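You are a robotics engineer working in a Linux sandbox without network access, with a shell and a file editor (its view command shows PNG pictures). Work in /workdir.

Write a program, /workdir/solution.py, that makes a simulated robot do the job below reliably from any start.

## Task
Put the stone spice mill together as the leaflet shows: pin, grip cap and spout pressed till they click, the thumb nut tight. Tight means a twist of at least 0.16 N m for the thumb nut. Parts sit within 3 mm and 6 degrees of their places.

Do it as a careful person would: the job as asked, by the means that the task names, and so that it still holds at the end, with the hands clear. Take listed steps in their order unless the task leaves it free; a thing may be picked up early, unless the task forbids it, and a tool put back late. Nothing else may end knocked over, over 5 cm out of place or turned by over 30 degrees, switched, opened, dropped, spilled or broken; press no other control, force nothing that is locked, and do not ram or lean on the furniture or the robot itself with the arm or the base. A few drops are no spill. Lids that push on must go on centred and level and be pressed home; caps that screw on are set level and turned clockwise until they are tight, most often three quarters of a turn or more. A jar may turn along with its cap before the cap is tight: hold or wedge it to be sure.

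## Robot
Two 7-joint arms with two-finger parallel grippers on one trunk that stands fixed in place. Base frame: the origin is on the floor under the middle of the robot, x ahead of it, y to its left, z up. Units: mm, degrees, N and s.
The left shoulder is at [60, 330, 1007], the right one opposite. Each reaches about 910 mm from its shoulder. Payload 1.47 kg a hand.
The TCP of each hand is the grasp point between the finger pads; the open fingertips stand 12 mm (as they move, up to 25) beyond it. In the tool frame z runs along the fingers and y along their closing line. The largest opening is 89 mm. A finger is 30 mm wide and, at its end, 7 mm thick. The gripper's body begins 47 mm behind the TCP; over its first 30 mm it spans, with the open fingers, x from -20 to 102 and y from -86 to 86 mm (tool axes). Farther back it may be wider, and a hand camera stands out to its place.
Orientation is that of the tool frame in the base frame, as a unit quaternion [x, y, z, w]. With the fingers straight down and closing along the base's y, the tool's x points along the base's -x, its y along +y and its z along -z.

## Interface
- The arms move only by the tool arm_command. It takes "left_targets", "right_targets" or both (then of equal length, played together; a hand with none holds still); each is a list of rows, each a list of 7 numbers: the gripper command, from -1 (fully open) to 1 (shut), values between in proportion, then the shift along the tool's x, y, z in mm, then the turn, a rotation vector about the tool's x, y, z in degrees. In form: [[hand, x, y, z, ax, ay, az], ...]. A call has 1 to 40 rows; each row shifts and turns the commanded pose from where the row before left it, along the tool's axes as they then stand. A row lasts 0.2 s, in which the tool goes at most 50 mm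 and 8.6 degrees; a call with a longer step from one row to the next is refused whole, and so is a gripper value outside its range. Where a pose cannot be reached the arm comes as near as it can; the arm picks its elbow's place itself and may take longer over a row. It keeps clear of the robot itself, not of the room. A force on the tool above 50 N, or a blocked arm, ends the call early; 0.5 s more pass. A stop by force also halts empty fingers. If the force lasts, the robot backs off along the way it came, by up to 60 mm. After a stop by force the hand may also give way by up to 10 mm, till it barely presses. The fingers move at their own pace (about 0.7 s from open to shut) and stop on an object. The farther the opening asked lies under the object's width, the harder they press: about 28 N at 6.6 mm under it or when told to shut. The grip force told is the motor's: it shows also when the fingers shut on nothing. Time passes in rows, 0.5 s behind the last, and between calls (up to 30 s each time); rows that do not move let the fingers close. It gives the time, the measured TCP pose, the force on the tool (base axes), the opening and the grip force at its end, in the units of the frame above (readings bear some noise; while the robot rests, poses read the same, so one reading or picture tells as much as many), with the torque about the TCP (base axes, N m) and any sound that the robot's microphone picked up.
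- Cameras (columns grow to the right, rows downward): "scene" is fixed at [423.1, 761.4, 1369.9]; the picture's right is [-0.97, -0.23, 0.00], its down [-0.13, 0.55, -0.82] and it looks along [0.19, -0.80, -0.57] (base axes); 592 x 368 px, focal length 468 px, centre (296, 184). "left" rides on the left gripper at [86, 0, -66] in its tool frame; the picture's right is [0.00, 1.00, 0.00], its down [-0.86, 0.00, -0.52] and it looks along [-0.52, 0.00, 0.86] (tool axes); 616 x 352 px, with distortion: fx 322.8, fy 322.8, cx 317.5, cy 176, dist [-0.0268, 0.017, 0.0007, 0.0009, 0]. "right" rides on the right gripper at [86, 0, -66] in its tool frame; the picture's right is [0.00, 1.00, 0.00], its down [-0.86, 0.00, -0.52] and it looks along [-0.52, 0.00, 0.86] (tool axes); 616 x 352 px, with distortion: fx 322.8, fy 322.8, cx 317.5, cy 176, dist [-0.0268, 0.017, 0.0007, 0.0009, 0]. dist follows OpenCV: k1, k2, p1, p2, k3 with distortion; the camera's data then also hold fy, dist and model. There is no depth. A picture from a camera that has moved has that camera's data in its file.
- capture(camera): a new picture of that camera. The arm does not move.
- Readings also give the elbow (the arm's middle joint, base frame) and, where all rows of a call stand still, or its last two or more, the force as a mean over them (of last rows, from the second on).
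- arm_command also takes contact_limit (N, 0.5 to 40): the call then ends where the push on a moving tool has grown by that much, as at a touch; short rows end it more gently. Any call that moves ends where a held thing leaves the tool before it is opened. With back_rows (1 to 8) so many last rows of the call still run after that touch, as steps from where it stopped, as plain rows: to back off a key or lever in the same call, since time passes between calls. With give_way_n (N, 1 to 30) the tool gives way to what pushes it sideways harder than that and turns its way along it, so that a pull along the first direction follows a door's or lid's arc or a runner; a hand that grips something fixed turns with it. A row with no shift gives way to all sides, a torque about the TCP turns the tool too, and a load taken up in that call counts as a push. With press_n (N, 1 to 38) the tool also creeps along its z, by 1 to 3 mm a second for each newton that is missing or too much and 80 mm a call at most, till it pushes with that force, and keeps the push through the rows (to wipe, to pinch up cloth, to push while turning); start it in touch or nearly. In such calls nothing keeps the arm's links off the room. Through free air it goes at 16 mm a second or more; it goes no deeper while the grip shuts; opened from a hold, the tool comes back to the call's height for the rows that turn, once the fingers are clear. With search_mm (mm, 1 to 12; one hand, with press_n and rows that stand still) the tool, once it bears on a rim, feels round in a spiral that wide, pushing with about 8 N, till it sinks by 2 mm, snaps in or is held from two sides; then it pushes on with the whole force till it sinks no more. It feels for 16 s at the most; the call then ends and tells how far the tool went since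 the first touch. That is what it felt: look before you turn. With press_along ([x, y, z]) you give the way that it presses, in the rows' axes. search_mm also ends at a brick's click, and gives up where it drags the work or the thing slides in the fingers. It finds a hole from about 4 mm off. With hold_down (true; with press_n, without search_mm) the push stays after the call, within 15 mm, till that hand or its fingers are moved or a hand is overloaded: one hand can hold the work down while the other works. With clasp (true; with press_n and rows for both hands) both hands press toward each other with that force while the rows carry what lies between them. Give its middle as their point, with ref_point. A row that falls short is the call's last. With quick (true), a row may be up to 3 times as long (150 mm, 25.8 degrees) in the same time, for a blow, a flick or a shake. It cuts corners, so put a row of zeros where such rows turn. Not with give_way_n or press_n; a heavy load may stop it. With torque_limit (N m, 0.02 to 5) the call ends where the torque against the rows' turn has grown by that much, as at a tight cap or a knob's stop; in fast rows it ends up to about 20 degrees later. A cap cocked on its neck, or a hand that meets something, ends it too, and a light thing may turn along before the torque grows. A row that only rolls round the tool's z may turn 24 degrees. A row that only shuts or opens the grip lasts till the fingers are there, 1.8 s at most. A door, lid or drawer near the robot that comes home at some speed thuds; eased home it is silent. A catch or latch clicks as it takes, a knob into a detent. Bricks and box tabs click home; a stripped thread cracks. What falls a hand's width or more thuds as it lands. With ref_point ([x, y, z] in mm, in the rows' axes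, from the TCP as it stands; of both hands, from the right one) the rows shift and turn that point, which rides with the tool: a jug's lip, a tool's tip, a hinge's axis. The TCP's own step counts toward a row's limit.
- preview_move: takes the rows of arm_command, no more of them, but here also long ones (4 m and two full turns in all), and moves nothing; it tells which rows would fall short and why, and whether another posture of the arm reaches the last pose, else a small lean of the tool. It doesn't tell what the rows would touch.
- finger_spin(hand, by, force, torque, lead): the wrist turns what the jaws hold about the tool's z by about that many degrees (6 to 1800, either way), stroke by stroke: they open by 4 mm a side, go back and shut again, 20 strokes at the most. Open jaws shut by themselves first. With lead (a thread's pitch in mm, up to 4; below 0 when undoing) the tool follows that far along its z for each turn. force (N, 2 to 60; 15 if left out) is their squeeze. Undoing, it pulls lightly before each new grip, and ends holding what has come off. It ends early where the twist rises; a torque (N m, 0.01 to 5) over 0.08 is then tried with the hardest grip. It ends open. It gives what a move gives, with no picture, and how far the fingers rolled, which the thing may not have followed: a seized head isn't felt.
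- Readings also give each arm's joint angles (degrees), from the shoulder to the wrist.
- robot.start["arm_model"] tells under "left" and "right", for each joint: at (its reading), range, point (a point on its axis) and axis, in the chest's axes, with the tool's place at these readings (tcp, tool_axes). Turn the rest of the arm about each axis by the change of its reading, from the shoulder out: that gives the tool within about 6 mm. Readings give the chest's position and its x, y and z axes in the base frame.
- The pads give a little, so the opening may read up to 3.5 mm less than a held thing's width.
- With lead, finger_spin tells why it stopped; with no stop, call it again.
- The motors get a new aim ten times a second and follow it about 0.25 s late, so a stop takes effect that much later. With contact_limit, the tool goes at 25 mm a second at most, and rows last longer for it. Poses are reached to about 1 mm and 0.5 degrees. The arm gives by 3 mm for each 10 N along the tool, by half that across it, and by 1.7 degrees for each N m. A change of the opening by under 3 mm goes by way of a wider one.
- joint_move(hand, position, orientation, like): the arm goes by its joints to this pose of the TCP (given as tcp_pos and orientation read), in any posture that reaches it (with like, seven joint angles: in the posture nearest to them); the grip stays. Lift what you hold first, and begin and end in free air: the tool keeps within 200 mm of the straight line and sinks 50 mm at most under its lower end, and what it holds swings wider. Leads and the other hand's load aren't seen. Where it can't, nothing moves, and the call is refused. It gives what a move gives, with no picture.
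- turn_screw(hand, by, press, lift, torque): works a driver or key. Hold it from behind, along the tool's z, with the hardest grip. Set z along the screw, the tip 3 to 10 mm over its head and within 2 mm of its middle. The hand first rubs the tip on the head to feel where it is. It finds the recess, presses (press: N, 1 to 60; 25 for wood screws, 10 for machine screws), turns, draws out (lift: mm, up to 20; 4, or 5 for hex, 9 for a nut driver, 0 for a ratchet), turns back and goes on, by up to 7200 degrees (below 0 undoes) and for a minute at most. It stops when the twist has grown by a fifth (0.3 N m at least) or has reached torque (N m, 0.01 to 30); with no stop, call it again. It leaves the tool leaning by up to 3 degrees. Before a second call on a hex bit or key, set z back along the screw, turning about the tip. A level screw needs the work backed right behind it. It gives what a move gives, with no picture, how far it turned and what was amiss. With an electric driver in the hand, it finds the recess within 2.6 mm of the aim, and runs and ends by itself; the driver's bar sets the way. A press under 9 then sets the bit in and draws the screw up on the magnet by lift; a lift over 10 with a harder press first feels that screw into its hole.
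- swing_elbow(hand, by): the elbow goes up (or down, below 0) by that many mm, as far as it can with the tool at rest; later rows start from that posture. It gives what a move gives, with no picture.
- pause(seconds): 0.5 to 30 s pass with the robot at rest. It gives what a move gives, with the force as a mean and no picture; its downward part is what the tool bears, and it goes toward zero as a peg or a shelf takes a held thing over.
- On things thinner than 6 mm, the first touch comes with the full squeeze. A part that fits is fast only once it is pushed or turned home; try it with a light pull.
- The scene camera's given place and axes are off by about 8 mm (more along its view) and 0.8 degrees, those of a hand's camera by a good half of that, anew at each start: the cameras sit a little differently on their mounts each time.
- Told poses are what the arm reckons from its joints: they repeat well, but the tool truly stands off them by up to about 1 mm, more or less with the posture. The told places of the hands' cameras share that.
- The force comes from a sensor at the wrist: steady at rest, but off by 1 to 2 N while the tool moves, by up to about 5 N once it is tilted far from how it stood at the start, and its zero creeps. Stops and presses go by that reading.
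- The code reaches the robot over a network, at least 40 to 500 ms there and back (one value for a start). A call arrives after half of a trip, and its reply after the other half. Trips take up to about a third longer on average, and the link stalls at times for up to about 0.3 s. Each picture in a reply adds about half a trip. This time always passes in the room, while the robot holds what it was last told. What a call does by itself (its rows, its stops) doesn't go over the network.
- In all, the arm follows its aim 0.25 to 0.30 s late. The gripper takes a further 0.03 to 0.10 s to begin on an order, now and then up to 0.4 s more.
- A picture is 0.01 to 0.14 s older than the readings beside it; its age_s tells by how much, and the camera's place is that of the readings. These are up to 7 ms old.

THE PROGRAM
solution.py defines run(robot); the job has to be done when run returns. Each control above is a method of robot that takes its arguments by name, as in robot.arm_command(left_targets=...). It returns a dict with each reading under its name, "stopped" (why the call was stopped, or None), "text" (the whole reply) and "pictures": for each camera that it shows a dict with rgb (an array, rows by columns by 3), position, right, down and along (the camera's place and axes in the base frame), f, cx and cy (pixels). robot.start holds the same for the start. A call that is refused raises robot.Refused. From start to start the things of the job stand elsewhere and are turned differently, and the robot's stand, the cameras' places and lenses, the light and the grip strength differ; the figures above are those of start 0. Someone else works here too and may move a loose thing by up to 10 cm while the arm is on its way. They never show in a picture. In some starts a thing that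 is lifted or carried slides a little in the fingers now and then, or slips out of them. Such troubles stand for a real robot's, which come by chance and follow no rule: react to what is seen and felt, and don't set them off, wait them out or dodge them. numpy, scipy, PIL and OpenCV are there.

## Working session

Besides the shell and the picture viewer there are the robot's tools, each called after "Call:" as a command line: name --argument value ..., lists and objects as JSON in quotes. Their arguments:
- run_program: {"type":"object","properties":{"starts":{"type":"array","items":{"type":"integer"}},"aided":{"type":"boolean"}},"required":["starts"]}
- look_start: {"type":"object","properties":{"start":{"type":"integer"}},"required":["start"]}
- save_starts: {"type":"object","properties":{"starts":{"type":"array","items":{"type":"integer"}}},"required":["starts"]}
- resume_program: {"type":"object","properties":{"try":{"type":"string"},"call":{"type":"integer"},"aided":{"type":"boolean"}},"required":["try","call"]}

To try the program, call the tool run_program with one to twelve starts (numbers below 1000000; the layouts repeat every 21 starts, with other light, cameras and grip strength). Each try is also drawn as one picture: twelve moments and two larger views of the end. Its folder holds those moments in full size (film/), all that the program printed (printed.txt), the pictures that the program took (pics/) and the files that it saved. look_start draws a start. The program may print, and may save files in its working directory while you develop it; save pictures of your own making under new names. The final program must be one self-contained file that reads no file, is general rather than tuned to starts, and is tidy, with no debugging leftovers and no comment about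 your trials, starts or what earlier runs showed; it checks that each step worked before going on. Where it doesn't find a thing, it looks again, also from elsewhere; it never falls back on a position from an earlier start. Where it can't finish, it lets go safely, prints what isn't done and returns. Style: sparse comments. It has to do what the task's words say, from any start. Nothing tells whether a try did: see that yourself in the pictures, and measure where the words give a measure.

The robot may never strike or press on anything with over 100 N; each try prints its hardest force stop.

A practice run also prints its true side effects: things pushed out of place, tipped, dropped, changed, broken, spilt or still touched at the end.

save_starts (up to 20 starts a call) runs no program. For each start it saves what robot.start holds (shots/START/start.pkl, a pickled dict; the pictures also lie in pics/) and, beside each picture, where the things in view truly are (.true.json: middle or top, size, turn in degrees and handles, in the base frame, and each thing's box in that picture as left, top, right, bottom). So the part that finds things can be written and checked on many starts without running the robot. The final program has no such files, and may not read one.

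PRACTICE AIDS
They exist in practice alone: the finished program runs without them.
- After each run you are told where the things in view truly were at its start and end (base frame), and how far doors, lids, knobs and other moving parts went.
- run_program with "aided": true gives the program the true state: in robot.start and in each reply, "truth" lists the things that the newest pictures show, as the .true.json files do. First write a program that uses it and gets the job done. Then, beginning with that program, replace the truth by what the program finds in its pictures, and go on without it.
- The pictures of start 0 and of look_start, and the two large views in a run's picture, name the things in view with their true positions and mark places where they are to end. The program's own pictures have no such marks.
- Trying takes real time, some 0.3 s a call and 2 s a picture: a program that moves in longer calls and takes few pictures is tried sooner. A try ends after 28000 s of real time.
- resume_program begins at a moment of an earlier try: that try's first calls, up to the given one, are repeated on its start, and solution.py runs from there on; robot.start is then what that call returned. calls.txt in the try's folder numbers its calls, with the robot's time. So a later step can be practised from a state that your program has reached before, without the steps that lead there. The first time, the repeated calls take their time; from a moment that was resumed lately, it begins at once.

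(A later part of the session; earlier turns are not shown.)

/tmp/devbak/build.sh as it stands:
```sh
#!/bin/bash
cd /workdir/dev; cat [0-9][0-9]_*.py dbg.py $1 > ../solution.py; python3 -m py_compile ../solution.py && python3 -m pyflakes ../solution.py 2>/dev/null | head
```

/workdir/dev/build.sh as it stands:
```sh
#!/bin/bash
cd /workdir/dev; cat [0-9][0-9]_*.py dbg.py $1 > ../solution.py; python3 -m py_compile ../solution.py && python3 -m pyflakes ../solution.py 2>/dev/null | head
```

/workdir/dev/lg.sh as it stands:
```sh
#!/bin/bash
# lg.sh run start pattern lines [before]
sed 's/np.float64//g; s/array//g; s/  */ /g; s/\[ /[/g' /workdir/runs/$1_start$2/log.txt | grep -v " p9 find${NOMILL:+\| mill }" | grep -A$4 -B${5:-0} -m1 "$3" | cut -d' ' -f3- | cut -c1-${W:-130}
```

Call:
resume_program --try "023_start78" --call 198 --aided true

```text
start 78: the program ran to its end; ended at 539 s after 10 calls; force stops 0; side effects: none; picture: runs/025_start78/film.png
truly, at the start (base frame, mm): spice mill base middle [666.0, 66.0, 782.0], turned -141.0 degrees; top millstone middle [848.0, 237.0, 778.0], turned 142.0 degrees; brass spacer middle [591.0, 172.0, 738.0], turned -50.0 degrees; drive bar middle [668.0, 271.0, 740.0], turned -146.0 degrees; steel washer middle [472.0, -169.0, 745.0], turned -136.0 degrees; leather washer middle [427.0, -123.0, 745.0], turned -136.0 degrees; mill grip middle [628.0, 214.0, 757.0], turned 21.0 degrees; flour cup middle [489.0, -30.0, 748.0], turned 69.0 degrees; flour sieve middle [359.0, -31.0, 740.0], turned -143.0 degrees; pivot pin middle [521.0, -219.0, 773.0], turned 134.0 degrees; thumb nut middle [406.0, 12.0, 739.0], turned -55.0 degrees; grip cap middle [670.0, 350.0, 739.0], turned -25.0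 degrees; flour spout middle [515.0, 141.0, 739.0], turned 159.0 degrees; parts rest middle [469.0, -166.0, 743.0], turned 134.0 degrees
truly, at the end (base frame, mm): spice mill base middle [666.0, 66.0, 782.0], turned -141.0 degrees; top millstone middle [695.0, 88.0, 882.0], turned -142.0 degrees; drive bar middle [694.0, 88.0, 860.0], turned -142.0 degrees; steel washer middle [693.0, 88.0, 872.0], turned -112.0 degrees; leather washer middle [427.0, -123.0, 745.0], turned -136.0 degrees; mill grip middle [628.0, 214.0, 757.0], turned 21.0 degrees; flour cup middle [489.0, -30.0, 748.0], turned 69.0 degrees; flour sieve middle [359.0, -31.0, 740.0], turned -143.0 degrees; thumb nut middle [438.0, 70.0, 742.0], turned 123.0 degrees; grip cap middle [670.0, 350.0, 739.0], turned -25.0 degrees; flour spout middle [515.0, 141.0, 739.0], turned 159.0 degrees; parts rest middle [469.0, -166.0, 743.0], turned 134.0 degrees
[ 349.6  399.8 1029.9] [-12.7 -44.8  -2.1 146.2   1.   69.1 -14.8] None
```

```bash
cd /workdir/dev; ./build.sh
```

```text
(no output)
```

Call:
run_program --starts '[84,85,86,87,88,89,90,91,92,93,94,95]' --aided true

```text
start 84: the program ran to its end; ended at 806 s after 338 calls; force stops 0; side effects: none; picture: runs/026_start84/film.png
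truly, at the start (base frame, mm): spice mill base middle [702.0, 44.0, 782.0], turned -90.0 degrees; top millstone middle [710.0, 286.0, 778.0], turned -61.0 degrees; brass spacer middle [597.0, 203.0, 738.0], turned -29.0 degrees; drive bar middle [597.0, 285.0, 740.0], turned -95.0 degrees; steel washer middle [720.0, -215.0, 745.0], turned -90.0 degrees; leather washer middle [655.0, -215.0, 745.0], turned -90.0 degrees; mill grip middle [557.0, 272.0, 757.0], turned -90.0 degrees; flour cup middle [866.0, -224.0, 748.0], turned 73.0 degrees; flour sieve middle [691.0, -140.0, 740.0], turned -67.0 degrees; pivot pin middle [790.0, -215.0, 773.0], turned 180.0 degrees; thumb nut middle [559.0, -160.0, 739.0], turned -78.0 degrees; grip cap middle [579.0, -41.0, 739.0], turned -124.0 degrees; flour spout middle [574.0, -238.0, 739.0], turned 33.0 degrees; kulfi stick middle [556.0, 464.0, 798.0], turned -90.0 degrees; kulfi stick middle [556.0, 500.0, 798.0], turned -90.0 degrees
truly, at the end (base frame, mm): spice mill base middle [702.0, 44.0, 782.0], turned -91.0 degrees; top millstone middle [702.0, 79.0, 882.0], turned -91.0 degrees; drive bar middle [702.0, 79.0, 860.0], turned -91.0 degrees; steel washer middle [702.0, 79.0, 872.0], turned 69.0 degrees; leather washer middle [658.0, 80.0, 862.0], turned -135.0 degrees; mill grip middle [657.0, 80.0, 892.0], turned -112.0 degrees; flour cup middle [702.0, -40.0, 766.0], turned 132.0 degrees; flour sieve middle [702.0, -40.0, 787.0], turned -86.0 degrees; thumb nut middle [702.0, 79.0, 884.0], turned -178.0 degrees; grip cap middle [658.0, 80.0, 931.0], turned -130.0 degrees; flour spout middle [701.0, -12.0, 821.0], turned -91.0 degrees
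flour sieve: the flour sieve does not go on
The mill is assembled.

start 85: the program ran to its end; ended at 701 s after 247 calls; force stops 0; side effects: none; picture: runs/026_start85/film.png
truly, at the start (base frame, mm): spice mill base middle [690.0, -43.0, 782.0], turned -90.0 degrees; top millstone middle [760.0, 185.0, 778.0], turned -70.0 degrees; brass spacer middle [613.0, 194.0, 738.0], turned 64.0 degrees; drive bar middle [568.0, -25.0, 740.0], turned 112.0 degrees; steel washer middle [697.0, -338.0, 745.0], turned -94.0 degrees; leather washer middle [632.0, -334.0, 745.0], turned -94.0 degrees; mill grip middle [808.0, -80.0, 757.0], turned 95.0 degrees; flour cup middle [591.0, -220.0, 748.0], turned -126.0 degrees; flour sieve middle [686.0, -237.0, 740.0], turned 29.0 degrees; pivot pin middle [767.0, -342.0, 773.0], turned 176.0 degrees; thumb nut middle [563.0, -98.0, 739.0], turned 150.0 degrees; grip cap middle [602.0, 113.0, 739.0], turned -176.0 degrees; flour spout middle [540.0, -303.0, 739.0], turned 42.0 degrees; kulfi stick middle [556.0, 364.0, 798.0], turned -90.0 degrees; parts rest middle [692.0, -338.0, 743.0], turned 176.0 degrees; kulfi stick middle [556.0, 400.0, 798.0], turned -90.0 degrees
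truly, at the end (base frame, mm): spice mill base middle [690.0, -42.0, 782.0], turned -90.0 degrees; top millstone middle [689.0, -6.0, 882.0], turned -90.0 degrees; drive bar middle [689.0, -7.0, 860.0], turned 89.0 degrees; steel washer middle [689.0, -7.0, 872.0], turned -139.0 degrees; leather washer middle [645.0, -7.0, 862.0], turned -3.0 degrees; mill grip middle [646.0, -6.0, 892.0], turned 53.0 degrees; flour cup middle [690.0, -126.0, 766.0], turned -66.0 degrees; flour sieve middle [691.0, -126.0, 787.0], turned 84.0 degrees; thumb nut middle [690.0, -7.0, 884.0], turned 84.0 degrees; grip cap middle [645.0, -6.0, 931.0], turned -131.0 degrees; flour spout middle [690.0, -98.0, 821.0], turned -90.0 degrees; kulfi stick middle [556.0, 400.0, 798.0], turned -90.0 degrees; kulfi stick middle [556.0, 436.0, 798.0], turned -90.0 degrees; kulfi stick middle [556.0, 364.0, 798.0], turned -90.0 degrees; kulfi stick middle [556.0, 472.0, 798.0], turned -90.0 degrees; kulfi stick middle [556.0, 508.0, 798.0], turned -90.0 degrees
The mill is assembled.

start 86: the program ran to its end; ended at 665 s after 217 calls; force stops 0; side effects: none; picture: runs/026_start86/film.png
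truly, at the start (base frame, mm): spice mill base middle [696.0, 65.0, 782.0], turned -92.0 degrees; top millstone middle [761.0, 287.0, 778.0], turned -73.0 degrees; brass spacer middle [600.0, 222.0, 738.0], turned 70.0 degrees; drive bar middle [603.0, 296.0, 740.0], turned 2.0 degrees; steel washer middle [721.0, -222.0, 745.0], turned -90.0 degrees; leather washer middle [656.0, -222.0, 745.0], turned -90.0 degrees; mill grip middle [625.0, 358.0, 757.0], turned 128.0 degrees; flour cup middle [569.0, -117.0, 748.0], turned 43.0 degrees; flour sieve middle [683.0, -116.0, 740.0], turned -96.0 degrees; pivot pin middle [791.0, -223.0, 773.0], turned 180.0 degrees; thumb nut middle [768.0, -114.0, 739.0], turned 97.0 degrees; grip cap middle [546.0, 157.0, 739.0], turned -33.0 degrees; flour spout middle [546.0, -10.0, 739.0], turned -20.0 degrees; kulfi stick middle [556.0, 464.0, 798.0], turned -90.0 degrees; parts rest middle [716.0, -222.0, 743.0], turned 180.0 degrees; kulfi stick middle [556.0, 500.0, 798.0], turned -90.0 degrees
truly, at the end (base frame, mm): spice mill base middle [696.0, 65.0, 782.0], turned -92.0 degrees; top millstone middle [697.0, 100.0, 882.0], turned -91.0 degrees; drive bar middle [697.0, 100.0, 860.0], turned 89.0 degrees; steel washer middle [697.0, 100.0, 872.0], turned 68.0 degrees; leather washer middle [652.0, 101.0, 862.0], turned -132.0 degrees; mill grip middle [652.0, 102.0, 892.0], turned 107.0 degrees; flour cup middle [694.0, -19.0, 766.0], turned 87.0 degrees; flour sieve middle [694.0, -19.0, 787.0], turned -38.0 degrees; thumb nut middle [697.0, 100.0, 884.0], turned -2.0 degrees; grip cap middle [653.0, 101.0, 931.0], turned -39.0 degrees; flour spout middle [695.0, 10.0, 821.0], turned -91.0 degrees; kulfi stick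 middle [556.0, 464.0, 798.0], turned -90.0 degrees; kulfi stick middle [556.0, 500.0, 798.0], turned -90.0 degrees; kulfi stick middle [556.0, 536.0, 798.0], turned -90.0 degrees; kulfi stick middle [556.0, 572.0, 798.0], turned -90.0 degrees; kulfi stick middle [556.0, 608.0, 798.0], turned -90.0 degrees
The mill is assembled.

start 87: the program ran to its end; ended at 682 s after 242 calls; force stops 0; side effects: none; picture: runs/026_start87/film.png
truly, at the start (base frame, mm): spice mill base middle [715.0, 66.0, 782.0], turned -129.0 degrees; top millstone middle [891.0, 225.0, 778.0], turned -128.0 degrees; brass spacer middle [679.0, 264.0, 738.0], turned -68.0 degrees; drive bar middle [779.0, 267.0, 740.0], turned -143.0 degrees; steel washer middle [518.0, -138.0, 745.0], turned -134.0 degrees; leather washer middle [471.0, -93.0, 745.0], turned -134.0 degrees; mill grip middle [563.0, 118.0, 757.0], turned 168.0 degrees; flour cup middle [562.0, -57.0, 748.0], turned -103.0 degrees; flour sieve middle [496.0, 80.0, 740.0], turned 120.0 degrees; pivot pin middle [568.0, -187.0, 773.0], turned 136.0 degrees; thumb nut middle [583.0, 177.0, 739.0], turned -146.0 degrees; grip cap middle [801.0, 360.0, 739.0], turned 145.0 degrees; flour spout middle [681.0, -236.0, 739.0], turned -148.0 degrees; parts rest middle [514.0, -135.0, 743.0], turned 136.0 degrees
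truly, at the end (base frame, mm): spice mill base middle [715.0, 66.0, 782.0], turned -129.0 degrees; top millstone middle [736.0, 93.0, 882.0], turned -129.0 degrees; drive bar middle [736.0, 94.0, 860.0], turned -130.0 degrees; steel washer middle [737.0, 94.0, 872.0], turned -103.0 degrees; leather washer middle [701.0, 122.0, 862.0], turned -48.0 degrees; mill grip middle [702.0, 122.0, 892.0], turned -178.0 degrees; flour cup middle [662.0, 0.0, 766.0], turned -23.0 degrees; flour sieve middle [662.0, 0.0, 787.0], turned -178.0 degrees; thumb nut middle [737.0, 93.0, 884.0], turned 113.0 degrees; grip cap middle [702.0, 121.0, 931.0], turned 126.0 degrees; flour spout middle [680.0, 23.0, 821.0], turned -129.0 degrees; parts rest middle [514.0, -135.0, 743.0], turned 136.0 degrees
The mill is assembled.

start 88: the program ran to its end; ended at 769 s after 272 calls; force stops 0; side effects: none; picture: runs/026_start88/film.png
truly, at the start (base frame, mm): spice mill base middle [734.0, -6.0, 782.0], turned -91.0 degrees; top millstone middle [737.0, 297.0, 778.0], turned 139.0 degrees; brass spacer middle [662.0, 151.0, 738.0], turned 62.0 degrees; drive bar middle [594.0, 346.0, 740.0], turned 180.0 degrees; steel washer middle [669.0, -277.0, 745.0], turned -96.0 degrees; leather washer middle [604.0, -270.0, 745.0], turned -96.0 degrees; mill grip middle [606.0, 131.0, 757.0], turned 53.0 degrees; flour cup middle [547.0, 60.0, 748.0], turned 19.0 degrees; flour sieve middle [566.0, -94.0, 740.0], turned -77.0 degrees; pivot pin middle [739.0, -285.0, 773.0], turned 174.0 degrees; thumb nut middle [523.0, -210.0, 739.0], turned -9.0 degrees; grip cap middle [622.0, 219.0, 739.0], turned 117.0 degrees; flour spout middle [593.0, -182.0, 739.0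], turned -11.0 degrees; kulfi stick middle [556.0, 414.0, 798.0], turned -90.0 degrees; kulfi stick middle [556.0, 450.0, 798.0], turned -90.0 degrees; kulfi stick middle [556.0, 486.0, 798.0], turned -90.0 degrees
truly, at the end (base frame, mm): spice mill base middle [734.0, -5.0, 782.0], turned -91.0 degrees; top millstone middle [733.0, 30.0, 882.0], turned -90.0 degrees; drive bar middle [734.0, 30.0, 860.0], turned 90.0 degrees; steel washer middle [734.0, 30.0, 872.0], turned 66.0 degrees; leather washer middle [689.0, 30.0, 862.0], turned -134.0 degrees; mill grip middle [689.0, 30.0, 892.0], turned 42.0 degrees; flour cup middle [734.0, -90.0, 766.0], turned 49.0 degrees; flour sieve middle [733.0, -90.0, 787.0], turned -32.0 degrees; thumb nut middle [734.0, 30.0, 884.0], turned -66.0 degrees; grip cap middle [689.0, 30.0, 931.0], turned 106.0 degrees; flour spout middle [734.0, -61.0, 821.0], turned -90.0 degrees; green mould lid middle [665.0, 425.0, 739.0], turned 180.0 degrees; orange mould lid middle [665.0, 505.0, 739.0], turned 180.0 degrees
The mill is assembled.

start 89: the program ran to its end; ended at 682 s after 219 calls; force stops 0; side effects: none; picture: runs/026_start89/film.png
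truly, at the start (base frame, mm): spice mill base middle [714.0, 62.0, 782.0], turned -89.0 degrees; top millstone middle [757.0, 280.0, 778.0], turned -77.0 degrees; brass spacer middle [551.0, 249.0, 738.0], turned -170.0 degrees; drive bar middle [553.0, 137.0, 740.0], turned -45.0 degrees; steel washer middle [743.0, -217.0, 745.0], turned -89.0 degrees; leather washer middle [678.0, -219.0, 745.0], turned -89.0 degrees; mill grip middle [606.0, 291.0, 757.0], turned 33.0 degrees; flour cup middle [786.0, -128.0, 748.0], turned -123.0 degrees; flour sieve middle [680.0, -121.0, 740.0], turned 53.0 degrees; pivot pin middle [813.0, -215.0, 773.0], turned -179.0 degrees; thumb nut middle [544.0, 1.0, 739.0], turned -26.0 degrees; grip cap middle [537.0, 304.0, 739.0], turned -24.0 degrees; flour spout middle [547.0, -75.0, 739.0], turned -12.0 degrees; kulfi stick middle [556.0, 464.0, 798.0], turned -90.0 degrees; kulfi stick middle [556.0, 500.0, 798.0], turned -90.0 degrees
truly, at the end (base frame, mm): spice mill base middle [714.0, 63.0, 782.0], turned -89.0 degrees; top millstone middle [713.0, 98.0, 882.0], turned -90.0 degrees; drive bar middle [713.0, 98.0, 860.0], turned -89.0 degrees; steel washer middle [713.0, 97.0, 872.0], turned 69.0 degrees; leather washer middle [669.0, 97.0, 862.0], turned -131.0 degrees; mill grip middle [670.0, 97.0, 892.0], turned 3.0 degrees; flour sieve middle [716.0, -20.0, 787.0], turned 115.0 degrees; thumb nut middle [713.0, 98.0, 884.0], turned -74.0 degrees; grip cap middle [669.0, 97.0, 931.0], turned -43.0 degrees; flour spout middle [715.0, 7.0, 821.0], turned -88.0 degrees
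The mill is assembled.

start 90: the program ran to its end; ended at 864 s after 314 calls; force stops 0; side effects: none; picture: runs/026_start90/film.png
truly, at the start (base frame, mm): spice mill base middle [705.0, 15.0, 782.0], turned -91.0 degrees; top millstone middle [678.0, 308.0, 778.0], turned 99.0 degrees; brass spacer middle [774.0, 176.0, 738.0], turned -178.0 degrees; drive bar middle [674.0, 188.0, 740.0], turned -107.0 degrees; steel washer middle [704.0, -276.0, 745.0], turned -86.0 degrees; leather washer middle [639.0, -281.0, 745.0], turned -86.0 degrees; mill grip middle [525.0, 35.0, 757.0], turned -108.0 degrees; flour cup middle [748.0, -188.0, 748.0], turned 110.0 degrees; flour sieve middle [633.0, -171.0, 740.0], turned 167.0 degrees; pivot pin middle [774.0, -271.0, 773.0], turned -176.0 degrees; thumb nut middle [559.0, -35.0, 739.0], turned -153.0 degrees; grip cap middle [576.0, 141.0, 739.0], turned -157.0 degrees; flour spout middle [551.0, -204.0, 739.0], turned -89.0 degrees; kulfi stick middle [556.0, 414.0, 798.0], turned -90.0 degrees; kulfi stick middle [556.0, 450.0, 798.0], turned -90.0 degrees; kulfi stick middle [556.0, 486.0, 798.0], turned -90.0 degrees
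truly, at the end (base frame, mm): spice mill base middle [705.0, 15.0, 782.0], turned -91.0 degrees; top millstone middle [705.0, 50.0, 882.0], turned -91.0 degrees; drive bar middle [705.0, 50.0, 860.0], turned -90.0 degrees; steel washer middle [705.0, 50.0, 872.0], turned 67.0 degrees; leather washer middle [661.0, 50.0, 862.0], turned -127.0 degrees; mill grip middle [661.0, 51.0, 892.0], turned -122.0 degrees; flour cup middle [704.0, -68.0, 766.0], turned 168.0 degrees; flour sieve middle [704.0, -69.0, 787.0], turned -133.0 degrees; thumb nut middle [705.0, 50.0, 884.0], turned 96.0 degrees; grip cap middle [661.0, 51.0, 931.0], turned -172.0 degrees; flour spout middle [704.0, -40.0, 821.0], turned -91.0 degrees; stick holder middle [554.0, 525.0, 744.0], turned -90.0 degrees; green mould lid middle [665.0, 425.0, 739.0], turned 180.0 degrees; orange mould lid middle [665.0, 505.0, 739.0], turned 180.0 degrees
pivot pin: the pivot pin slipped out of the fingers
grip cap: the grip cap is not where it should be
flour spout: the flour spout slipped out of the fingers
The mill is assembled.

start 91: the program ran to its end; ended at 1152 s after 418 calls; force stops 0; side effects: chakki washer on the floor; picture: runs/026_start91/film.png
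truly, at the start (base frame, mm): spice mill base middle [697.0, 66.0, 782.0], turned -132.0 degrees; top millstone middle [910.0, 209.0, 778.0], turned -118.0 degrees; brass spacer middle [636.0, 214.0, 738.0], turned 87.0 degrees; drive bar middle [583.0, 146.0, 740.0], turned -129.0 degrees; steel washer middle [534.0, -130.0, 745.0], turned -135.0 degrees; leather washer middle [488.0, -85.0, 745.0], turned -135.0 degrees; mill grip middle [693.0, 247.0, 757.0], turned 105.0 degrees; flour cup middle [685.0, -315.0, 748.0], turned -6.0 degrees; flour sieve middle [411.0, -17.0, 740.0], turned 78.0 degrees; pivot pin middle [584.0, -180.0, 773.0], turned 135.0 degrees; thumb nut middle [496.0, 32.0, 739.0], turned 74.0 degrees; grip cap middle [825.0, 368.0, 739.0], turned -5.0 degrees; flour spout middle [569.0, -52.0, 739.0], turned -54.0 degrees; parts rest middle [531.0, -127.0, 743.0], turned 135.0 degrees
truly, at the end (base frame, mm): spice mill base middle [697.0, 66.0, 782.0], turned -132.0 degrees; top millstone middle [720.0, 93.0, 882.0], turned -130.0 degrees; drive bar middle [720.0, 92.0, 860.0], turned -129.0 degrees; leather washer middle [488.0, -84.0, 745.0], turned -135.0 degrees; mill grip middle [693.0, 247.0, 757.0], turned 105.0 degrees; flour cup middle [685.0, -315.0, 748.0], turned -6.0 degrees; flour sieve middle [411.0, -17.0, 740.0], turned 78.0 degrees; pivot pin middle [720.0, 92.0, 850.0], turned 151.0 degrees; thumb nut middle [496.0, 32.0, 739.0], turned 74.0 degrees; grip cap middle [825.0, 368.0, 739.0], turned -5.0 degrees; flour spout middle [569.0, -52.0, 739.0], turned -54.0 degrees; parts rest middle [531.0, -127.0, 743.0], turned 135.0 degrees
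top stone: the top stone slipped out of the fingers
top stone: the way to the top stone is blocked
top stone: the top stone is not where it should be
top stone: the top stone did not come up with the hand
steel washer: the steel washer slipped out of the fingers
steel washer: the steel washer is not in sight
steel washer: the steel washer is not in sight
steel washer: the steel washer is not in sight
steel washer: the steel washer is not in sight
steel washer: the steel washer is not in sight
steel washer: the steel washer is not in sight
steel washer: the steel washer is not in sight
steel washer: the steel washer is not in sight
steel washer: the steel washer is not in sight
Stopped: the steel washer could not be fitted.
Not done: steel washer, thumb nut, leather washer, mill grip, grip cap, flour cup, flour sieve, flour spout.

start 92: the program ran to its end; ended at 785 s after 238 calls; force stops 0; side effects: none; picture: runs/026_start92/film.png
truly, at the start (base frame, mm): spice mill base middle [675.0, 4.0, 782.0], turned 10.0 degrees; top millstone middle [760.0, 235.0, 778.0], turned -70.0 degrees; brass spacer middle [618.0, 285.0, 738.0], turned -66.0 degrees; drive bar middle [595.0, 149.0, 740.0], turned 157.0 degrees; steel washer middle [720.0, -265.0, 745.0], turned -90.0 degrees; leather washer middle [655.0, -265.0, 745.0], turned -90.0 degrees; mill grip middle [631.0, 235.0, 757.0], turned 117.0 degrees; flour cup middle [671.0, -162.0, 748.0], turned -45.0 degrees; flour sieve middle [895.0, -270.0, 740.0], turned -56.0 degrees; pivot pin middle [790.0, -265.0, 773.0], turned 180.0 degrees; thumb nut middle [731.0, -316.0, 739.0], turned 166.0 degrees; grip cap middle [526.0, 232.0, 739.0], turned -87.0 degrees; flour spout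 middle [538.0, -185.0, 739.0], turned -41.0 degrees; kulfi stick middle [556.0, 414.0, 798.0], turned -90.0 degrees; kulfi stick middle [556.0, 450.0, 798.0], turned -90.0 degrees; kulfi stick middle [556.0, 486.0, 798.0], turned -90.0 degrees
truly, at the end (base frame, mm): spice mill base middle [675.0, 4.0, 782.0], turned 10.0 degrees; top millstone middle [641.0, -3.0, 882.0], turned 10.0 degrees; drive bar middle [641.0, -2.0, 860.0], turned -171.0 degrees; steel washer middle [641.0, -2.0, 872.0], turned -28.0 degrees; mill grip middle [648.0, -46.0, 892.0], turned 100.0 degrees; flour cup middle [758.0, 18.0, 766.0], turned -30.0 degrees; flour sieve middle [758.0, 18.0, 787.0], turned -52.0 degrees; thumb nut middle [640.0, -2.0, 884.0], turned -163.0 degrees; grip cap middle [649.0, -46.0, 931.0], turned -102.0 degrees; flour spout middle [730.0, 13.0, 821.0], turned 10.0 degrees; kulfi stick middle [556.0, 414.0, 798.0], turned -90.0 degrees; green mould lid middle [665.0, 425.0, 739.0], turned 180.0 degrees
The mill is assembled.

start 93: the program ran to its end; ended at 779 s after 308 calls; force stops 0; side effects: none; picture: runs/026_start93/film.png
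truly, at the start (base frame, mm): spice mill base middle [685.0, 59.0, 782.0], turned -90.0 degrees; top millstone middle [721.0, 295.0, 778.0], turned -67.0 degrees; brass spacer middle [567.0, 210.0, 738.0], turned 11.0 degrees; drive bar middle [607.0, 311.0, 740.0], turned -72.0 degrees; steel washer middle [720.0, -230.0, 745.0], turned -93.0 degrees; leather washer middle [655.0, -226.0, 745.0], turned -93.0 degrees; mill grip middle [534.0, 163.0, 757.0], turned 97.0 degrees; flour cup middle [869.0, -211.0, 748.0], turned -72.0 degrees; flour sieve middle [728.0, -129.0, 740.0], turned -70.0 degrees; pivot pin middle [790.0, -233.0, 773.0], turned 177.0 degrees; thumb nut middle [543.0, -30.0, 739.0], turned -108.0 degrees; grip cap middle [554.0, 293.0, 739.0], turned 10.0 degrees; flour spout middle [552.0, -160.0, 739.0], turned 100.0 degrees; kulfi stick middle [556.0, 464.0, 798.0], turned -90.0 degrees; kulfi stick middle [556.0, 500.0, 798.0], turned -90.0 degrees
truly, at the end (base frame, mm): spice mill base middle [685.0, 59.0, 782.0], turned -90.0 degrees; top millstone middle [685.0, 94.0, 882.0], turned -90.0 degrees; drive bar middle [685.0, 94.0, 860.0], turned -90.0 degrees; steel washer middle [684.0, 94.0, 872.0], turned 60.0 degrees; leather washer middle [641.0, 94.0, 862.0], turned -130.0 degrees; mill grip middle [641.0, 94.0, 892.0], turned 92.0 degrees; flour sieve middle [686.0, -24.0, 787.0], turned -3.0 degrees; thumb nut middle [685.0, 94.0, 884.0], turned 153.0 degrees; grip cap middle [641.0, 94.0, 931.0], turned -9.0 degrees; flour spout middle [685.0, 4.0, 821.0], turned -90.0 degrees; kulfi stick middle [556.0, 464.0, 798.0], turned -90.0 degrees; stick holder middle [554.0, 575.0, 744.0], turned -90.0 degrees; green mould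 lid middle [665.0, 475.0, 739.0], turned 180.0 degrees
flour sieve: the flour sieve is not where it should be
flour sieve: the flour sieve does not go on
The mill is assembled.

start 94: the program ran to its end; ended at 903 s after 325 calls; force stops 0; side effects: none; picture: runs/026_start94/film.png
truly, at the start (base frame, mm): spice mill base middle [690.0, 7.0, 782.0], turned -90.0 degrees; top millstone middle [738.0, 234.0, 778.0], turned -63.0 degrees; brass spacer middle [817.0, 36.0, 738.0], turned 120.0 degrees; drive bar middle [558.0, 292.0, 740.0], turned -114.0 degrees; steel washer middle [628.0, -250.0, 745.0], turned -98.0 degrees; leather washer middle [563.0, -241.0, 745.0], turned -98.0 degrees; mill grip middle [599.0, 194.0, 757.0], turned -164.0 degrees; flour cup middle [798.0, -236.0, 748.0], turned 80.0 degrees; flour sieve middle [531.0, -75.0, 740.0], turned 6.0 degrees; pivot pin middle [697.0, -260.0, 773.0], turned 172.0 degrees; thumb nut middle [808.0, -171.0, 739.0], turned 6.0 degrees; grip cap middle [552.0, 167.0, 739.0], turned -90.0 degrees; flour spout middle [712.0, -164.0, 739.0], turned -53.0 degrees; kulfi stick middle [556.0, 414.0, 798.0], turned -90.0 degrees; kulfi stick middle [556.0, 450.0, 798.0], turned -90.0 degrees; parts rest middle [623.0, -250.0, 743.0], turned 172.0 degrees
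truly, at the end (base frame, mm): spice mill base middle [642.0, 14.0, 782.0], turned -76.0 degrees; top millstone middle [633.0, 48.0, 882.0], turned -76.0 degrees; drive bar middle [633.0, 48.0, 860.0], turned -76.0 degrees; leather washer middle [591.0, 37.0, 862.0], turned -126.0 degrees; mill grip middle [591.0, 37.0, 892.0], turned -175.0 degrees; flour cup middle [662.0, -66.0, 766.0], turned 168.0 degrees; flour sieve middle [661.0, -66.0, 787.0], turned -9.0 degrees; thumb nut middle [633.0, 48.0, 884.0], turned -47.0 degrees; grip cap middle [591.0, 38.0, 931.0], turned -103.0 degrees; flour spout middle [655.0, -40.0, 821.0], turned -76.0 degrees; kulfi stick middle [556.0, 414.0, 798.0], turned -90.0 degrees; kulfi stick middle [556.0, 450.0, 798.0], turned -90.0 degrees; kulfi stick middle [556.0, 486.0, 798.0], turned -90.0 degrees; kulfi stick middle [556.0, 522.0, 798.0], turned -90.0 degrees; kulfi stick middle [556.0, 558.0, 798.0], turned -90.0 degrees; stick holder middle [554.0, 525.0, 744.0], turned -90.0 degrees
flour sieve: the flour sieve does not go on
The mill is assembled.

start 95: the program ran to its end; ended at 818 s after 337 calls; force stops 0; side effects: none; picture: runs/026_start95/film.png
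truly, at the start (base frame, mm): spice mill base middle [702.0, -108.0, 782.0], turned -92.0 degrees; top millstone middle [721.0, 136.0, 778.0], turned -61.0 degrees; brass spacer middle [594.0, 197.0, 738.0], turned 120.0 degrees; drive bar middle [572.0, 107.0, 740.0], turned 131.0 degrees; steel washer middle [737.0, -351.0, 745.0], turned -101.0 degrees; leather washer middle [673.0, -339.0, 745.0], turned -101.0 degrees; mill grip middle [580.0, 41.0, 757.0], turned -85.0 degrees; flour cup middle [543.0, -98.0, 748.0], turned -116.0 degrees; flour sieve middle [561.0, -386.0, 740.0], turned -101.0 degrees; pivot pin middle [806.0, -364.0, 773.0], turned 169.0 degrees; thumb nut middle [704.0, -277.0, 739.0], turned -175.0 degrees; grip cap middle [525.0, 196.0, 739.0], turned 17.0 degrees; flour spout middle [568.0, -295.0, 739.0], turned 9.0 degrees; kulfi stick middle [556.0, 314.0, 798.0], turned -90.0 degrees; kulfi stick middle [556.0, 350.0, 798.0], turned -90.0 degrees; kulfi stick middle [556.0, 386.0, 798.0], turned -90.0 degrees
truly, at the end (base frame, mm): spice mill base middle [702.0, -108.0, 782.0], turned -92.0 degrees; top millstone middle [703.0, -73.0, 882.0], turned -93.0 degrees; drive bar middle [703.0, -72.0, 860.0], turned 87.0 degrees; steel washer middle [703.0, -73.0, 872.0], turned -150.0 degrees; leather washer middle [660.0, -71.0, 862.0], turned -139.0 degrees; mill grip middle [659.0, -70.0, 892.0], turned -111.0 degrees; flour cup middle [700.0, -191.0, 766.0], turned -72.0 degrees; flour sieve middle [701.0, -191.0, 787.0], turned -6.0 degrees; thumb nut middle [703.0, -73.0, 884.0], turned 156.0 degrees; grip cap middle [659.0, -71.0, 931.0], turned -2.0 degrees; flour spout middle [701.0, -163.0, 821.0], turned -91.0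 degrees; kulfi stick middle [556.0, 386.0, 798.0], turned -90.0 degrees; kulfi stick middle [556.0, 422.0, 798.0], turned -90.0 degrees; kulfi stick middle [556.0, 350.0, 798.0], turned -90.0 degrees; kulfi stick middle [556.0, 458.0, 798.0], turned -90.0 degrees; kulfi stick middle [556.0, 314.0, 798.0], turned -90.0 degrees
leather washer: the leather washer is not where it should be
flour sieve: the flour sieve does not go on
The mill is assembled.
```

```bash
cd /workdir/runs; for d in 026_*; do echo -n "$d: "; awk '/plan sieve/{p=1} p{print} /placed sieve/{p=0}' $d/log.txt | sed -E 's/ +/ /g; s/\[ /[/g' | grep -oE "(held sieve|on cup).*true\[[^]]*\]( tilt[0-9]+)?|(down sieve|felt|placed sieve) \[[^]]*\]|TROUBLE" | sed -E 's/felt //; s/(held sieve|on cup) \[[^]]*\][ 0-9.]*/\1 /' | tr '\n' ' ' | cut -c1-900; echo; done
```

```text
026_start84: held sieve true[0. -0.6 -0.4] on cup true[-0.7 -0.3 0.6] down sieve [1.1 1. 7.6] [-0.5 1.2 7.5] [-0.1 -0.8 7.7] [1.9 -0.2 7.9] [-1.2 -0.2 7.4] [1.1 -1.2 7.6] [-0.9 1.3 7.8] [0.5 2.3 7.7] [-0.5 -2.7 7.5] [2.4 1.2 7.8] [-2.5 -1.3 7.7] [1.8 -2.1 7.4] [-1.2 2. 7.7] [2.5 -0.8 7.4] [-2.6 1. 7.7] held sieve true[-0.4 -0.8 -0.2] on cup true[0.2 -0.2 0.6] down sieve [-0.1 -0.2 7.6] [0.6 1.3 7.5] [-0.3 -1.7 7.7] [1. 0.9 7.5] [-1. -0.6 7.6] [0.9 -0.8 7.5] [-0.9 0.7 7.4] [1.3 2.9 7.5] [-1.2 -2.2 7.7] [2.2 1.3 7.2] [-2.2 -1.4 7.8] [1.3 -2.5 7.5] [-1.1 2.5 7.7] [2. -1.3 7.7] [-2. 1.2 7.7] TROUBLE down sieve [0.1 0.7 -0. ] held sieve true[-1.1 0.3 0.3] on cup true[-0.8 -1.1 1.7] down sieve [-0. 0.3 8.5] [1. -1.4 8.3] [-0.6 1. 8.6] [-0.7 -0.6 8.7] [0.7 0.8 8.3] [-1.8 0.5 8.4] [1.7 -0.7 8.7] [1.1 -1.5 8.5] [-1.2 1.7 8.2] [-0.7 -2.2 8.5] [1.2 2.3 8.3] [-2.3 0.8 8.5] [2.6 -1.1 8.4] [-2.9 -0.8 8.4] [2.6 0.5

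026_start85: held sieve true[-0.3 -0.1 -0.7] on cup true[-1. -0.3 -0.3] down sieve [0.6 -0. -0.2] placed sieve [0.5 -0.1 -0.7] 

026_start86: held sieve true[-0.8 0.3 0.5] on cup true[-0.5 -0.3 1. ] down sieve [0.1 0.2 0.8] placed sieve [0. -0.1 -0.6] 

026_start87: held sieve true[-0.5 0. -0.1] on cup true[-0.4 -0.1 1.1] down sieve [0.4 -0.3 7.3] [0.8 1. 7.4] [-1.1 -0.9 0.5] placed sieve [-1.1 -0.8 -0.4] 

026_start88: held sieve true[-0.9 0.4 -1.8] on cup true[0.1 -0.3 0.5] down sieve [0.4 0.9 8.3] [0.2 0.9 8.3] [-0.5 -1.2 1.5] placed sieve [-0.1 -0.7 -0.5] 

026_start89: held sieve true[0.8 -1.4 0.6] on cup true[0.1 -0.7 0.5] down sieve [0.1 0.6 -0.4] placed sieve [0.1 -0.1 -2.9] 

026_start90: held sieve true[-0.2 -0.6 -0.6] on cup true[-0.4 -0.5 0.5] down sieve [0. -0.8 0.7] placed sieve [0. -0.8 -0.8] 

026_start91: 
026_start92: held sieve true[-1.4 -0.3 0.5] held sieve true[-0.8 0.7 -0.1] on cup true[-0.6 -0.3 0.9] down sieve [0.1 -0.5 0.7] placed sieve [-0. -0.2 -0.3] 

026_start93: TROUBLE held sieve true[-0.4 -0.5 0.3] tilt1 on cup true[0.5 -0.4 1. ] down sieve [-0.6 0.2 6.7] [0.9 1.5 7. ] [-0.2 -1. 7. ] [1.3 0.1 7. ] [-1.2 -0. 6.8] [1.3 -1.3 6.9] [-0.9 1. 6.8] [1. 2. 6.9] [-1. -1.9 6.9] [2.2 1.1 7. ] [-2.4 -1. 6.6] [1.9 -2.3 7.1] [-1.3 2.7 6.8] [1.7 -1.5 7. ] [-1.8 0.9 6.7] held sieve true[-0.5 -1. 1. ] on cup true[0.3 -0.3 1.4] down sieve [-0.2 -0.2 7.2] [0.9 1.9 7.5] [-0.1 -1.7 7.4] [1. 0.8 7.4] [-0.7 -0.9 7.3] [0.4 -0.8 7.3] [-0.7 1.5 7.4] [0.8 2.4 7.2] [-0.2 -2.8 7.5] [1.3 1.6 7.4] [-1.4 -1.6 7. ] [1. -1.4 7.5] [-0.9 1.4 7.2] [2.1 -0.5 7.2] [-2.6 0.5 7.6] TROUBLE down sieve [0. 0.1 -0. ] held sieve true[-0.4 -0.2 1.3] on cup true[0.8 -1.3 1.4] down sieve [0.1 0.1 0.3] placed sieve [0.2 0.1 -0.3] 

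026_start94: held sieve true[-0.2 -0.3 -0.4] on cup true[0.3 0. 0.4] down sieve [0.5 0.8 7.9] [-0.2 0.7 7.7] [0. -1.2 8. ] [1.5 0.8 7.8] [-0.9 -0.4 8. ] [0.6 -1.1 8. ] [-1.2 0.4 8.1] [0.2 2.5 7.8] [-0.2 -2.3 8. ] [2.3 1.7 7.9] [-2.3 -1.5 7.9] [1.5 -1.7 7.9] [-1.5 1.8 7.8] [2.9 -0. 7.7] [-2.3 0.7 7.8] held sieve true[-0.1 0.1 -0.6] on cup true[0.5 -0.1 0.4] down sieve [-0. -0.9 7.7] [0.4 1.4 7.6] [0.4 -1.2 7.8] [1.2 0.3 7.6] [-1.3 -0.4 7.7] [1.5 -0.7 7.6] [-1.3 0.5 7.7] [0.2 2.7 7.7] [-0.2 -2.3 7.7] [2.1 1.8 7.6] [-2. -1.9 7.7] [1.9 -1.9 7.7] [-1.3 2. 7.6] [2.4 0.2 7.6] [-2.3 0.1 7.6] TROUBLE down sieve [0.8 0. 1.4] held sieve true[0.9 1.7 -0.4] on cup true[1.7 0.2 1.6] down sieve [0.3 -0.4 2.1] placed sieve [0. 0. 0.6] 

026_start95: held sieve true[0.2 -0.2 0.8] on cup true[-0.3 -0.3 -0.1] down sieve [0.6 -0. 5.8] [0.6 1.4 5.9] [-0.1 -1.1 5.8] [0.7 -0.1 5.7] [-0.9 0.2 5.9] [0.7 -0.8 5.8] [-1.1 0.8 5.8] [0.7 2.2 6.1] [-0.7 -2.6 5.8] [2.4 1.7 6.1] [-2.2 -1.5 5.7] [1.4 -1.8 5.8] [-1. 1.9 5.8] [2.4 -0.5 5.8] [-2. 0.9 5.9] held sieve true[-0.7 0. 0.8] on cup true[-0.7 -0.2 -0. ] down sieve [-0.3 -0.4 5.8] [0.5 1.1 6. ] [0.1 -1. 5.7] [1.4 0.7 6.1] [-1.2 -0.6 6.1] [1.3 -0.9 5.8] [-0.8 0.2 5.8] [0.8 2.6 5.9] [-0.7 -2.9 6.1] [2.4 1.4 5.6] [-2. -1.6 5.8] [1.4 -1.5 5.9] [-1. 1.6 6.1] [2.4 -0.8 6.1] [-2.2 0.7 5.8] TROUBLE down sieve [0.5 -0.3 0.4] held sieve true[0.1 0.1 -0.1] tilt1 on cup true[0.3 -0.3 -0.3] down sieve [0.4 0.2 5. ] [-0.3 1.5 5.5] [0.3 -1.4 5.3] [0.7 1.3 5.7] [-0.4 -1.1 5.2] [1.1 -0.2 -1.2] placed sieve [0.1 0. -0.7] 
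```

```bash
cd /workdir/dev; NOMILL=1 W=150 ./lg.sh 026 91 "plan stone" 44; grep -n -B3 -A3 "steel washer slipped" ../runs/026_start91/trace.txt | cut -c1-250
```

```text
p15 plan stone 35.8 stone (('left', 0, 28, 105), -6) (([879., 233., 731.]), 0) True
p16 pick stone [0.3 0.1 0. ] 0.5 0.78 true[0.1 -0.1 -0.8] yaw-0.8
p16 shut 7.7 [-0.2 -0.2 0.6] [-0.4 0. 1.1]
p16 slid stone [0.7 -3.3 0.9] [0.14 -0.07 0.01] 7.7 None
p17 slid to [0.1 -0.5 0. ] -1 0.79 true[-0.4 0. -0.8] yaw-0.3
p17 plan stone 7.6 stone (('left', 4, 28, 165), 45) None False
p18 pick stone [-0.6 0.5 0. ] 0.3 0.78 true[0.2 -0.5 -0.8] yaw-0.6
p18 shut 7.7 [0.6 -0.3 0.1] [1.7 -3. 0.8]
p18 TROUBLE stone the top stone slipped out of the fingers 
p20 glimpse stone [([868., 237., 779.])]
p22 checked stone 0.6 [869.8 236.7 730.8] 0 true d[1.2 -0.7 -1.1] tilt0 wide 20
p22 plan stone 10.0 stone (('left', 5, 42, 180), 58) None False
p23 pick stone [-15.4 -2.7 0. ] 8.9 0.45 true[104.5 -23.1 -0.8] yaw-10.9
p23 TROUBLE stone the way to the top stone is blocked 
p24 plan stone 12.8 stone (('left', 4, 21, 165), 53) None False
p25 pick stone [0.9 0.3 0. ] -4.5 0.01 true[103.6 -23.4 -0.8] yaw-6.4
p25 TROUBLE stone the top stone is not where it should be 
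p27 glimpse stone [([960., 210., 779.])]
p29 checked stone 0.65 [959.8 209.4 730.8] 0 true d[0.2 0.6 -1.1] tilt0 wide 27
p29 plan stone 48.5 stone (('left', 0, 49, 120), -3) (([913., 271., 731.]), 0) True
p30 pick stone [0.1 0.4 0. ] 0.4 0.77 true[-0.2 0.3 -0.8] yaw-0.3
p30 shut 8.0 [0.6 -0.3 -0.6] [-0.6 -1.6 1.5]
p30 slid stone [-0.2 -3.8 1.9] [0.11 0.07 0.23] 8.0 None
p31 slid to [-4.2 -3.3 0. ] -8 0.76 true[-0.1 0. -0.8] yaw0.3
p31 plan stone 8.2 stone (('left', 0, 42, 180), 32) None False
p32 pick stone [-0.3 0.7 0. ] -0.1 0.76 true[0.2 -0.6 -0.8] yaw0.4
p32 shut 8.0 [-0.3 -1. 0.4] [0.3 -3.5 0.7]
p32 TROUBLE stone the top stone did not come up with the hand 
p34 glimpse stone [([906., 271., 779.])]
p36 checked stone 0.59 [907. 270.7 730.8] 0 true d[0. 0.3 -1.1] tilt0 wide 34
p36 plan stone 14.0 stone (('left', 0, 42, 180), 30) None False
p37 pick stone [0.4 1. 0. ] 0.2 0.69 true[-0.3 -0. -0.8] yaw0.4
p37 shut 8.0 [-0.3 -1.3 0.9] [0.4 -2.1 0.9]
p38 held stone [-0. 0. -5.] 0.51 0.21 true[-0.8 0.9 -2.1] yaw0.0 tilt1 xy[-1.3 1.5] 0.69
p38 down stone [-1.9 -1.4 1.9] [0.6 -0.5 -4.6] False
p39 stone [1.83 -1.52] 1.1 0.76 true[0.1 -0.2 0.7] yaw-0.1
p40 stone [-1.51 -0.12] 1.0 0.76 true[-0.4 0.1 0.2] yaw-0.2
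p41 stone [-1.06 0.14] 1.2 0.77 true[-0. -0.1 0.5] yaw-0.4
p42 stone [-0.07 -0.11] 1.9 0.77 true[-0.2 0.3 0.4] yaw-0.1
p43 stone [-0.41 -0.22] 2.7 0.78 true[-0.7 -0.3 -0.3] yaw-0.8
p43 plan bar 11.7 bar (('left', 0, 35, 0), 72) None False
p44 pick bar [-0.4 0.2 0. ] -0.2 0.69 true[0.1 -0.2 -0.8] yaw-0.5
p44 shut 15.1 [0. 0. -0.1] [0.4 -0.8 0.1]
p45 held bar [0. -0. -2.4] 0.64 0.5 true[0. -0.5 -1. ] yaw-0.1 xy[0.2 -0.1] 0.60
p45 stone [-0.41 -0.22] 2.7 0 true[-0.6 0.1 -0.1] yaw-0.9
184-##  shut 24.0 [-0.8  0.2 -0.1] [ 0.5  0.6 -0.3]
185-#139 350.8 r n5 {} p[ 529.3 -131.6  791.6] hd17 ln35 miss1.0 F[-0.1  0.6 -0.3] T[-0.06 -0.03 -0.06] w24.0 g27.8 q[-20, 24, 36, 130, -118, 11, 108] []
186-#140 352.9 r n21 {} p[ 531.2 -131.   919. ] hd17 ln35 miss328.1 F[0.7 1.  0.3] T[-0.09  0.07 -0.05] w0.0 g22.5 q[-20, -4, 42, 145, -8, 4, 14] ['heard: thud, thud', 'stopped in row 7 (right hand): the held thing left the tool; the commanded pose i
187:## TROUBLE steel the steel washer slipped out of the fingers 
188-#141 355.2 r n8 {} p[ 530.7 -131.4  990.7] hd17 ln35 miss0.8 F[ 0.2  0.3 -0.4] T[-0.03 -0.02 -0.03] w0.0 g23.1 q[-9, -14, 32, 140, 10, 17, 0] []
189-#142 358.0 r n11 {} p[ 646.7   51.  1060. ] hd32 ln31 miss2.1 F[ 0.3  0.9 -0.1] T[-0.11  0.02 -0.05] w0.0 g22.7 q[4, 26, 36, 84, -23, 44, 14] []
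190-##  mill found 0.68 [-0.2 -0.1  1.3] true[ 0.1 -0.6 -0.8] yaw0.2
```

```bash
cd /workdir/dev; NOMILL=1 W=150 ./lg.sh 026 91 "plan steel" 4; grep -n -B8 "steel washer slipped" ../runs/026_start91/trace.txt | cut -c1-150 | grep -v "##"; cat t13.py; cat t39.py
```

```text
p46 plan steel 5.5 steel (('right', 0, 35, 0), -6) None False
p47 pick steel [-0.3 -1. 0. ] 0.0 0.59 true[-0.7 0.3 -0.8]
p47 shut 24.0 [-0.8 0.2 -0.1] [0.5 0.6 -0.3]
p47 TROUBLE steel the steel washer slipped out of the fingers 
p49 glimpse steel [([411., -26., 754.])]
179-#134 340.6 l n0 {'joint_move': 1} p[ 349.9  400.  1031.1] hd0 ln10 miss1.2 F[-0.2 -0.3  0.2] T[ 0.05 -0.01  0.02] w26.0 g0.0 q[-13, -45, -2, 146, 
180-#135 345.4 r n19 {} p[ 530.2 -130.6  790.1] hd17 ln35 miss1.2 F[ 0.4  0.6 -0.4] T[-0.06  0.   -0.05] w39.6 g0.0 q[-20, 24, 36, 130, -118, 11, 108]
182-#137 347.8 r n8 {'contact_limit': 3} p[ 529.1 -131.6  768.9] hd17 ln35 miss1.1 F[ 0.3  0.7 -0.3] T[-0.08  0.01 -0.05] w39.6 g0.1 q[-20, 28, 37, 12
183-#138 349.2 r n3 {} p[ 529.1 -131.6  768.9] hd17 ln35 miss0.7 F[ 0.5  0.6 -0.3] T[-0.07  0.01 -0.04] w24.0 g28.0 q[-20, 28, 37, 129, -124, 14, 112]
185-#139 350.8 r n5 {} p[ 529.3 -131.6  791.6] hd17 ln35 miss1.0 F[-0.1  0.6 -0.3] T[-0.06 -0.03 -0.06] w24.0 g27.8 q[-20, 24, 36, 130, -118, 11, 108]
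186-#140 352.9 r n21 {} p[ 531.2 -131.   919. ] hd17 ln35 miss328.1 F[0.7 1.  0.3] T[-0.09  0.07 -0.05] w0.0 g22.5 q[-20, -4, 42, 145, -8, 4, 14] ['he
from pw import *
from map import truth_of
import glob
def anyworld(s):
    if os.path.exists(f'/tmp/sv{s}.pkl'): return pworld(s)[:2]
    f=sorted(glob.glob(f'../runs/0*_start{s}/p010.pkl'))
    if f: W=pic(int(f[-1].split('/')[2][:3]),s,10)[1]; W.carriers={}; W.things.update({n:a for n,a in truth_of(s).items() if n!='leaflet'})
    else:
        W=Scene(730); T=truth_of(s); W.things={n:a for n,a in T.items() if n!='leaflet'}; W0=pworld(15 if s in('7','17') else 0)[0]; W.corners=W0.corners; W.things['leaflet']=W0.things['leaflet']
        if 'rest' not in T: W.things['rest']=Frame([0,0,730],spin(Frame(R=np.eye(3)).yaw+np.degrees(np.arctan2(*(T['leather'].p-T['pin'].p)[1::-1])))); W.things['rest'].p[:2]=(T['steel'].p+W.things['rest'].R@[5,0,0])[:2]
    W.table_z=730
    return W,Planner(W,[PH(n,W) for n in ('left','right')])
if __name__=='__main__':
  for s in sys.argv[1:]:
    W,P=anyworld(s); out=f'{s}: '; t00=time.time()
    for n in SEATS:
        t0=time.time()
        for k in range(4):
            m=P.choose(n)
            if m.grasp is None: out+=f'{n} FAIL'; break
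            if m.cost>22 or m.stop: out+=f'{m.name} {m.cost:.0f} {m.grasp.key} b{m.grasp.hand.bearing(m.grasp.tool):.0f}'.replace("'",'')
            if m.stop is None: break
            out+=f' {"SLIDE" if m.slide else "to"} {(m.stop.p-W.things[m.name].p)[:2].round()} y{wrap(m.stop.yaw-W.things[m.name].yaw):.0f} THEN '; W.put(m.name,m.stop)
        out+=f' ({time.time()-t0:.0f}s)'*(time.time()-t0>4)+' | '
        W.things[n]=W.seat(n); W.carriers[n]=SEATS[n][0]
        if n=='nut': h,l,a,b=P.strokes(W.seat(n).p+5*UP); out+=f'strokes {h.name[0]} L{l} {a-b:.0f} | '; W.things[n]=W.seat(n)-7.5*UP
    print(out,f'{time.time()-t00:.0f}s',flush=True)
from lib import *
import re as _re
for d in sorted(glob.glob('/workdir/runs/02[01]_start*')):
    log=open(d+'/log.txt').read().split('\n')
    marks=[]
    for key in (' pick bar',' placed bar',' placed nut',' fast ',' placed leather',' placed grip',' placed cap',' placed spout'):
        ks=[int(_re.search(r' p(\d+) ',l).group(1)) for l in log if key in l]
        marks.append(ks[-1] if ks else None)
    out=[]; B=None
    for k in marks:
        if k is None: out.append('   - '); continue
        T=from_truth(pickle.load(open(f'{d}/p{k:03d}.pkl','rb'))['truth'])
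        B=T.get('base',B)
        out.append(f"{wrap(T['stone'].yaw-B.yaw):5.1f}" if 'stone' in T and B else '   ? ')
    print(d[-11:],*out, sum('tighten False' in l for l in log))
```

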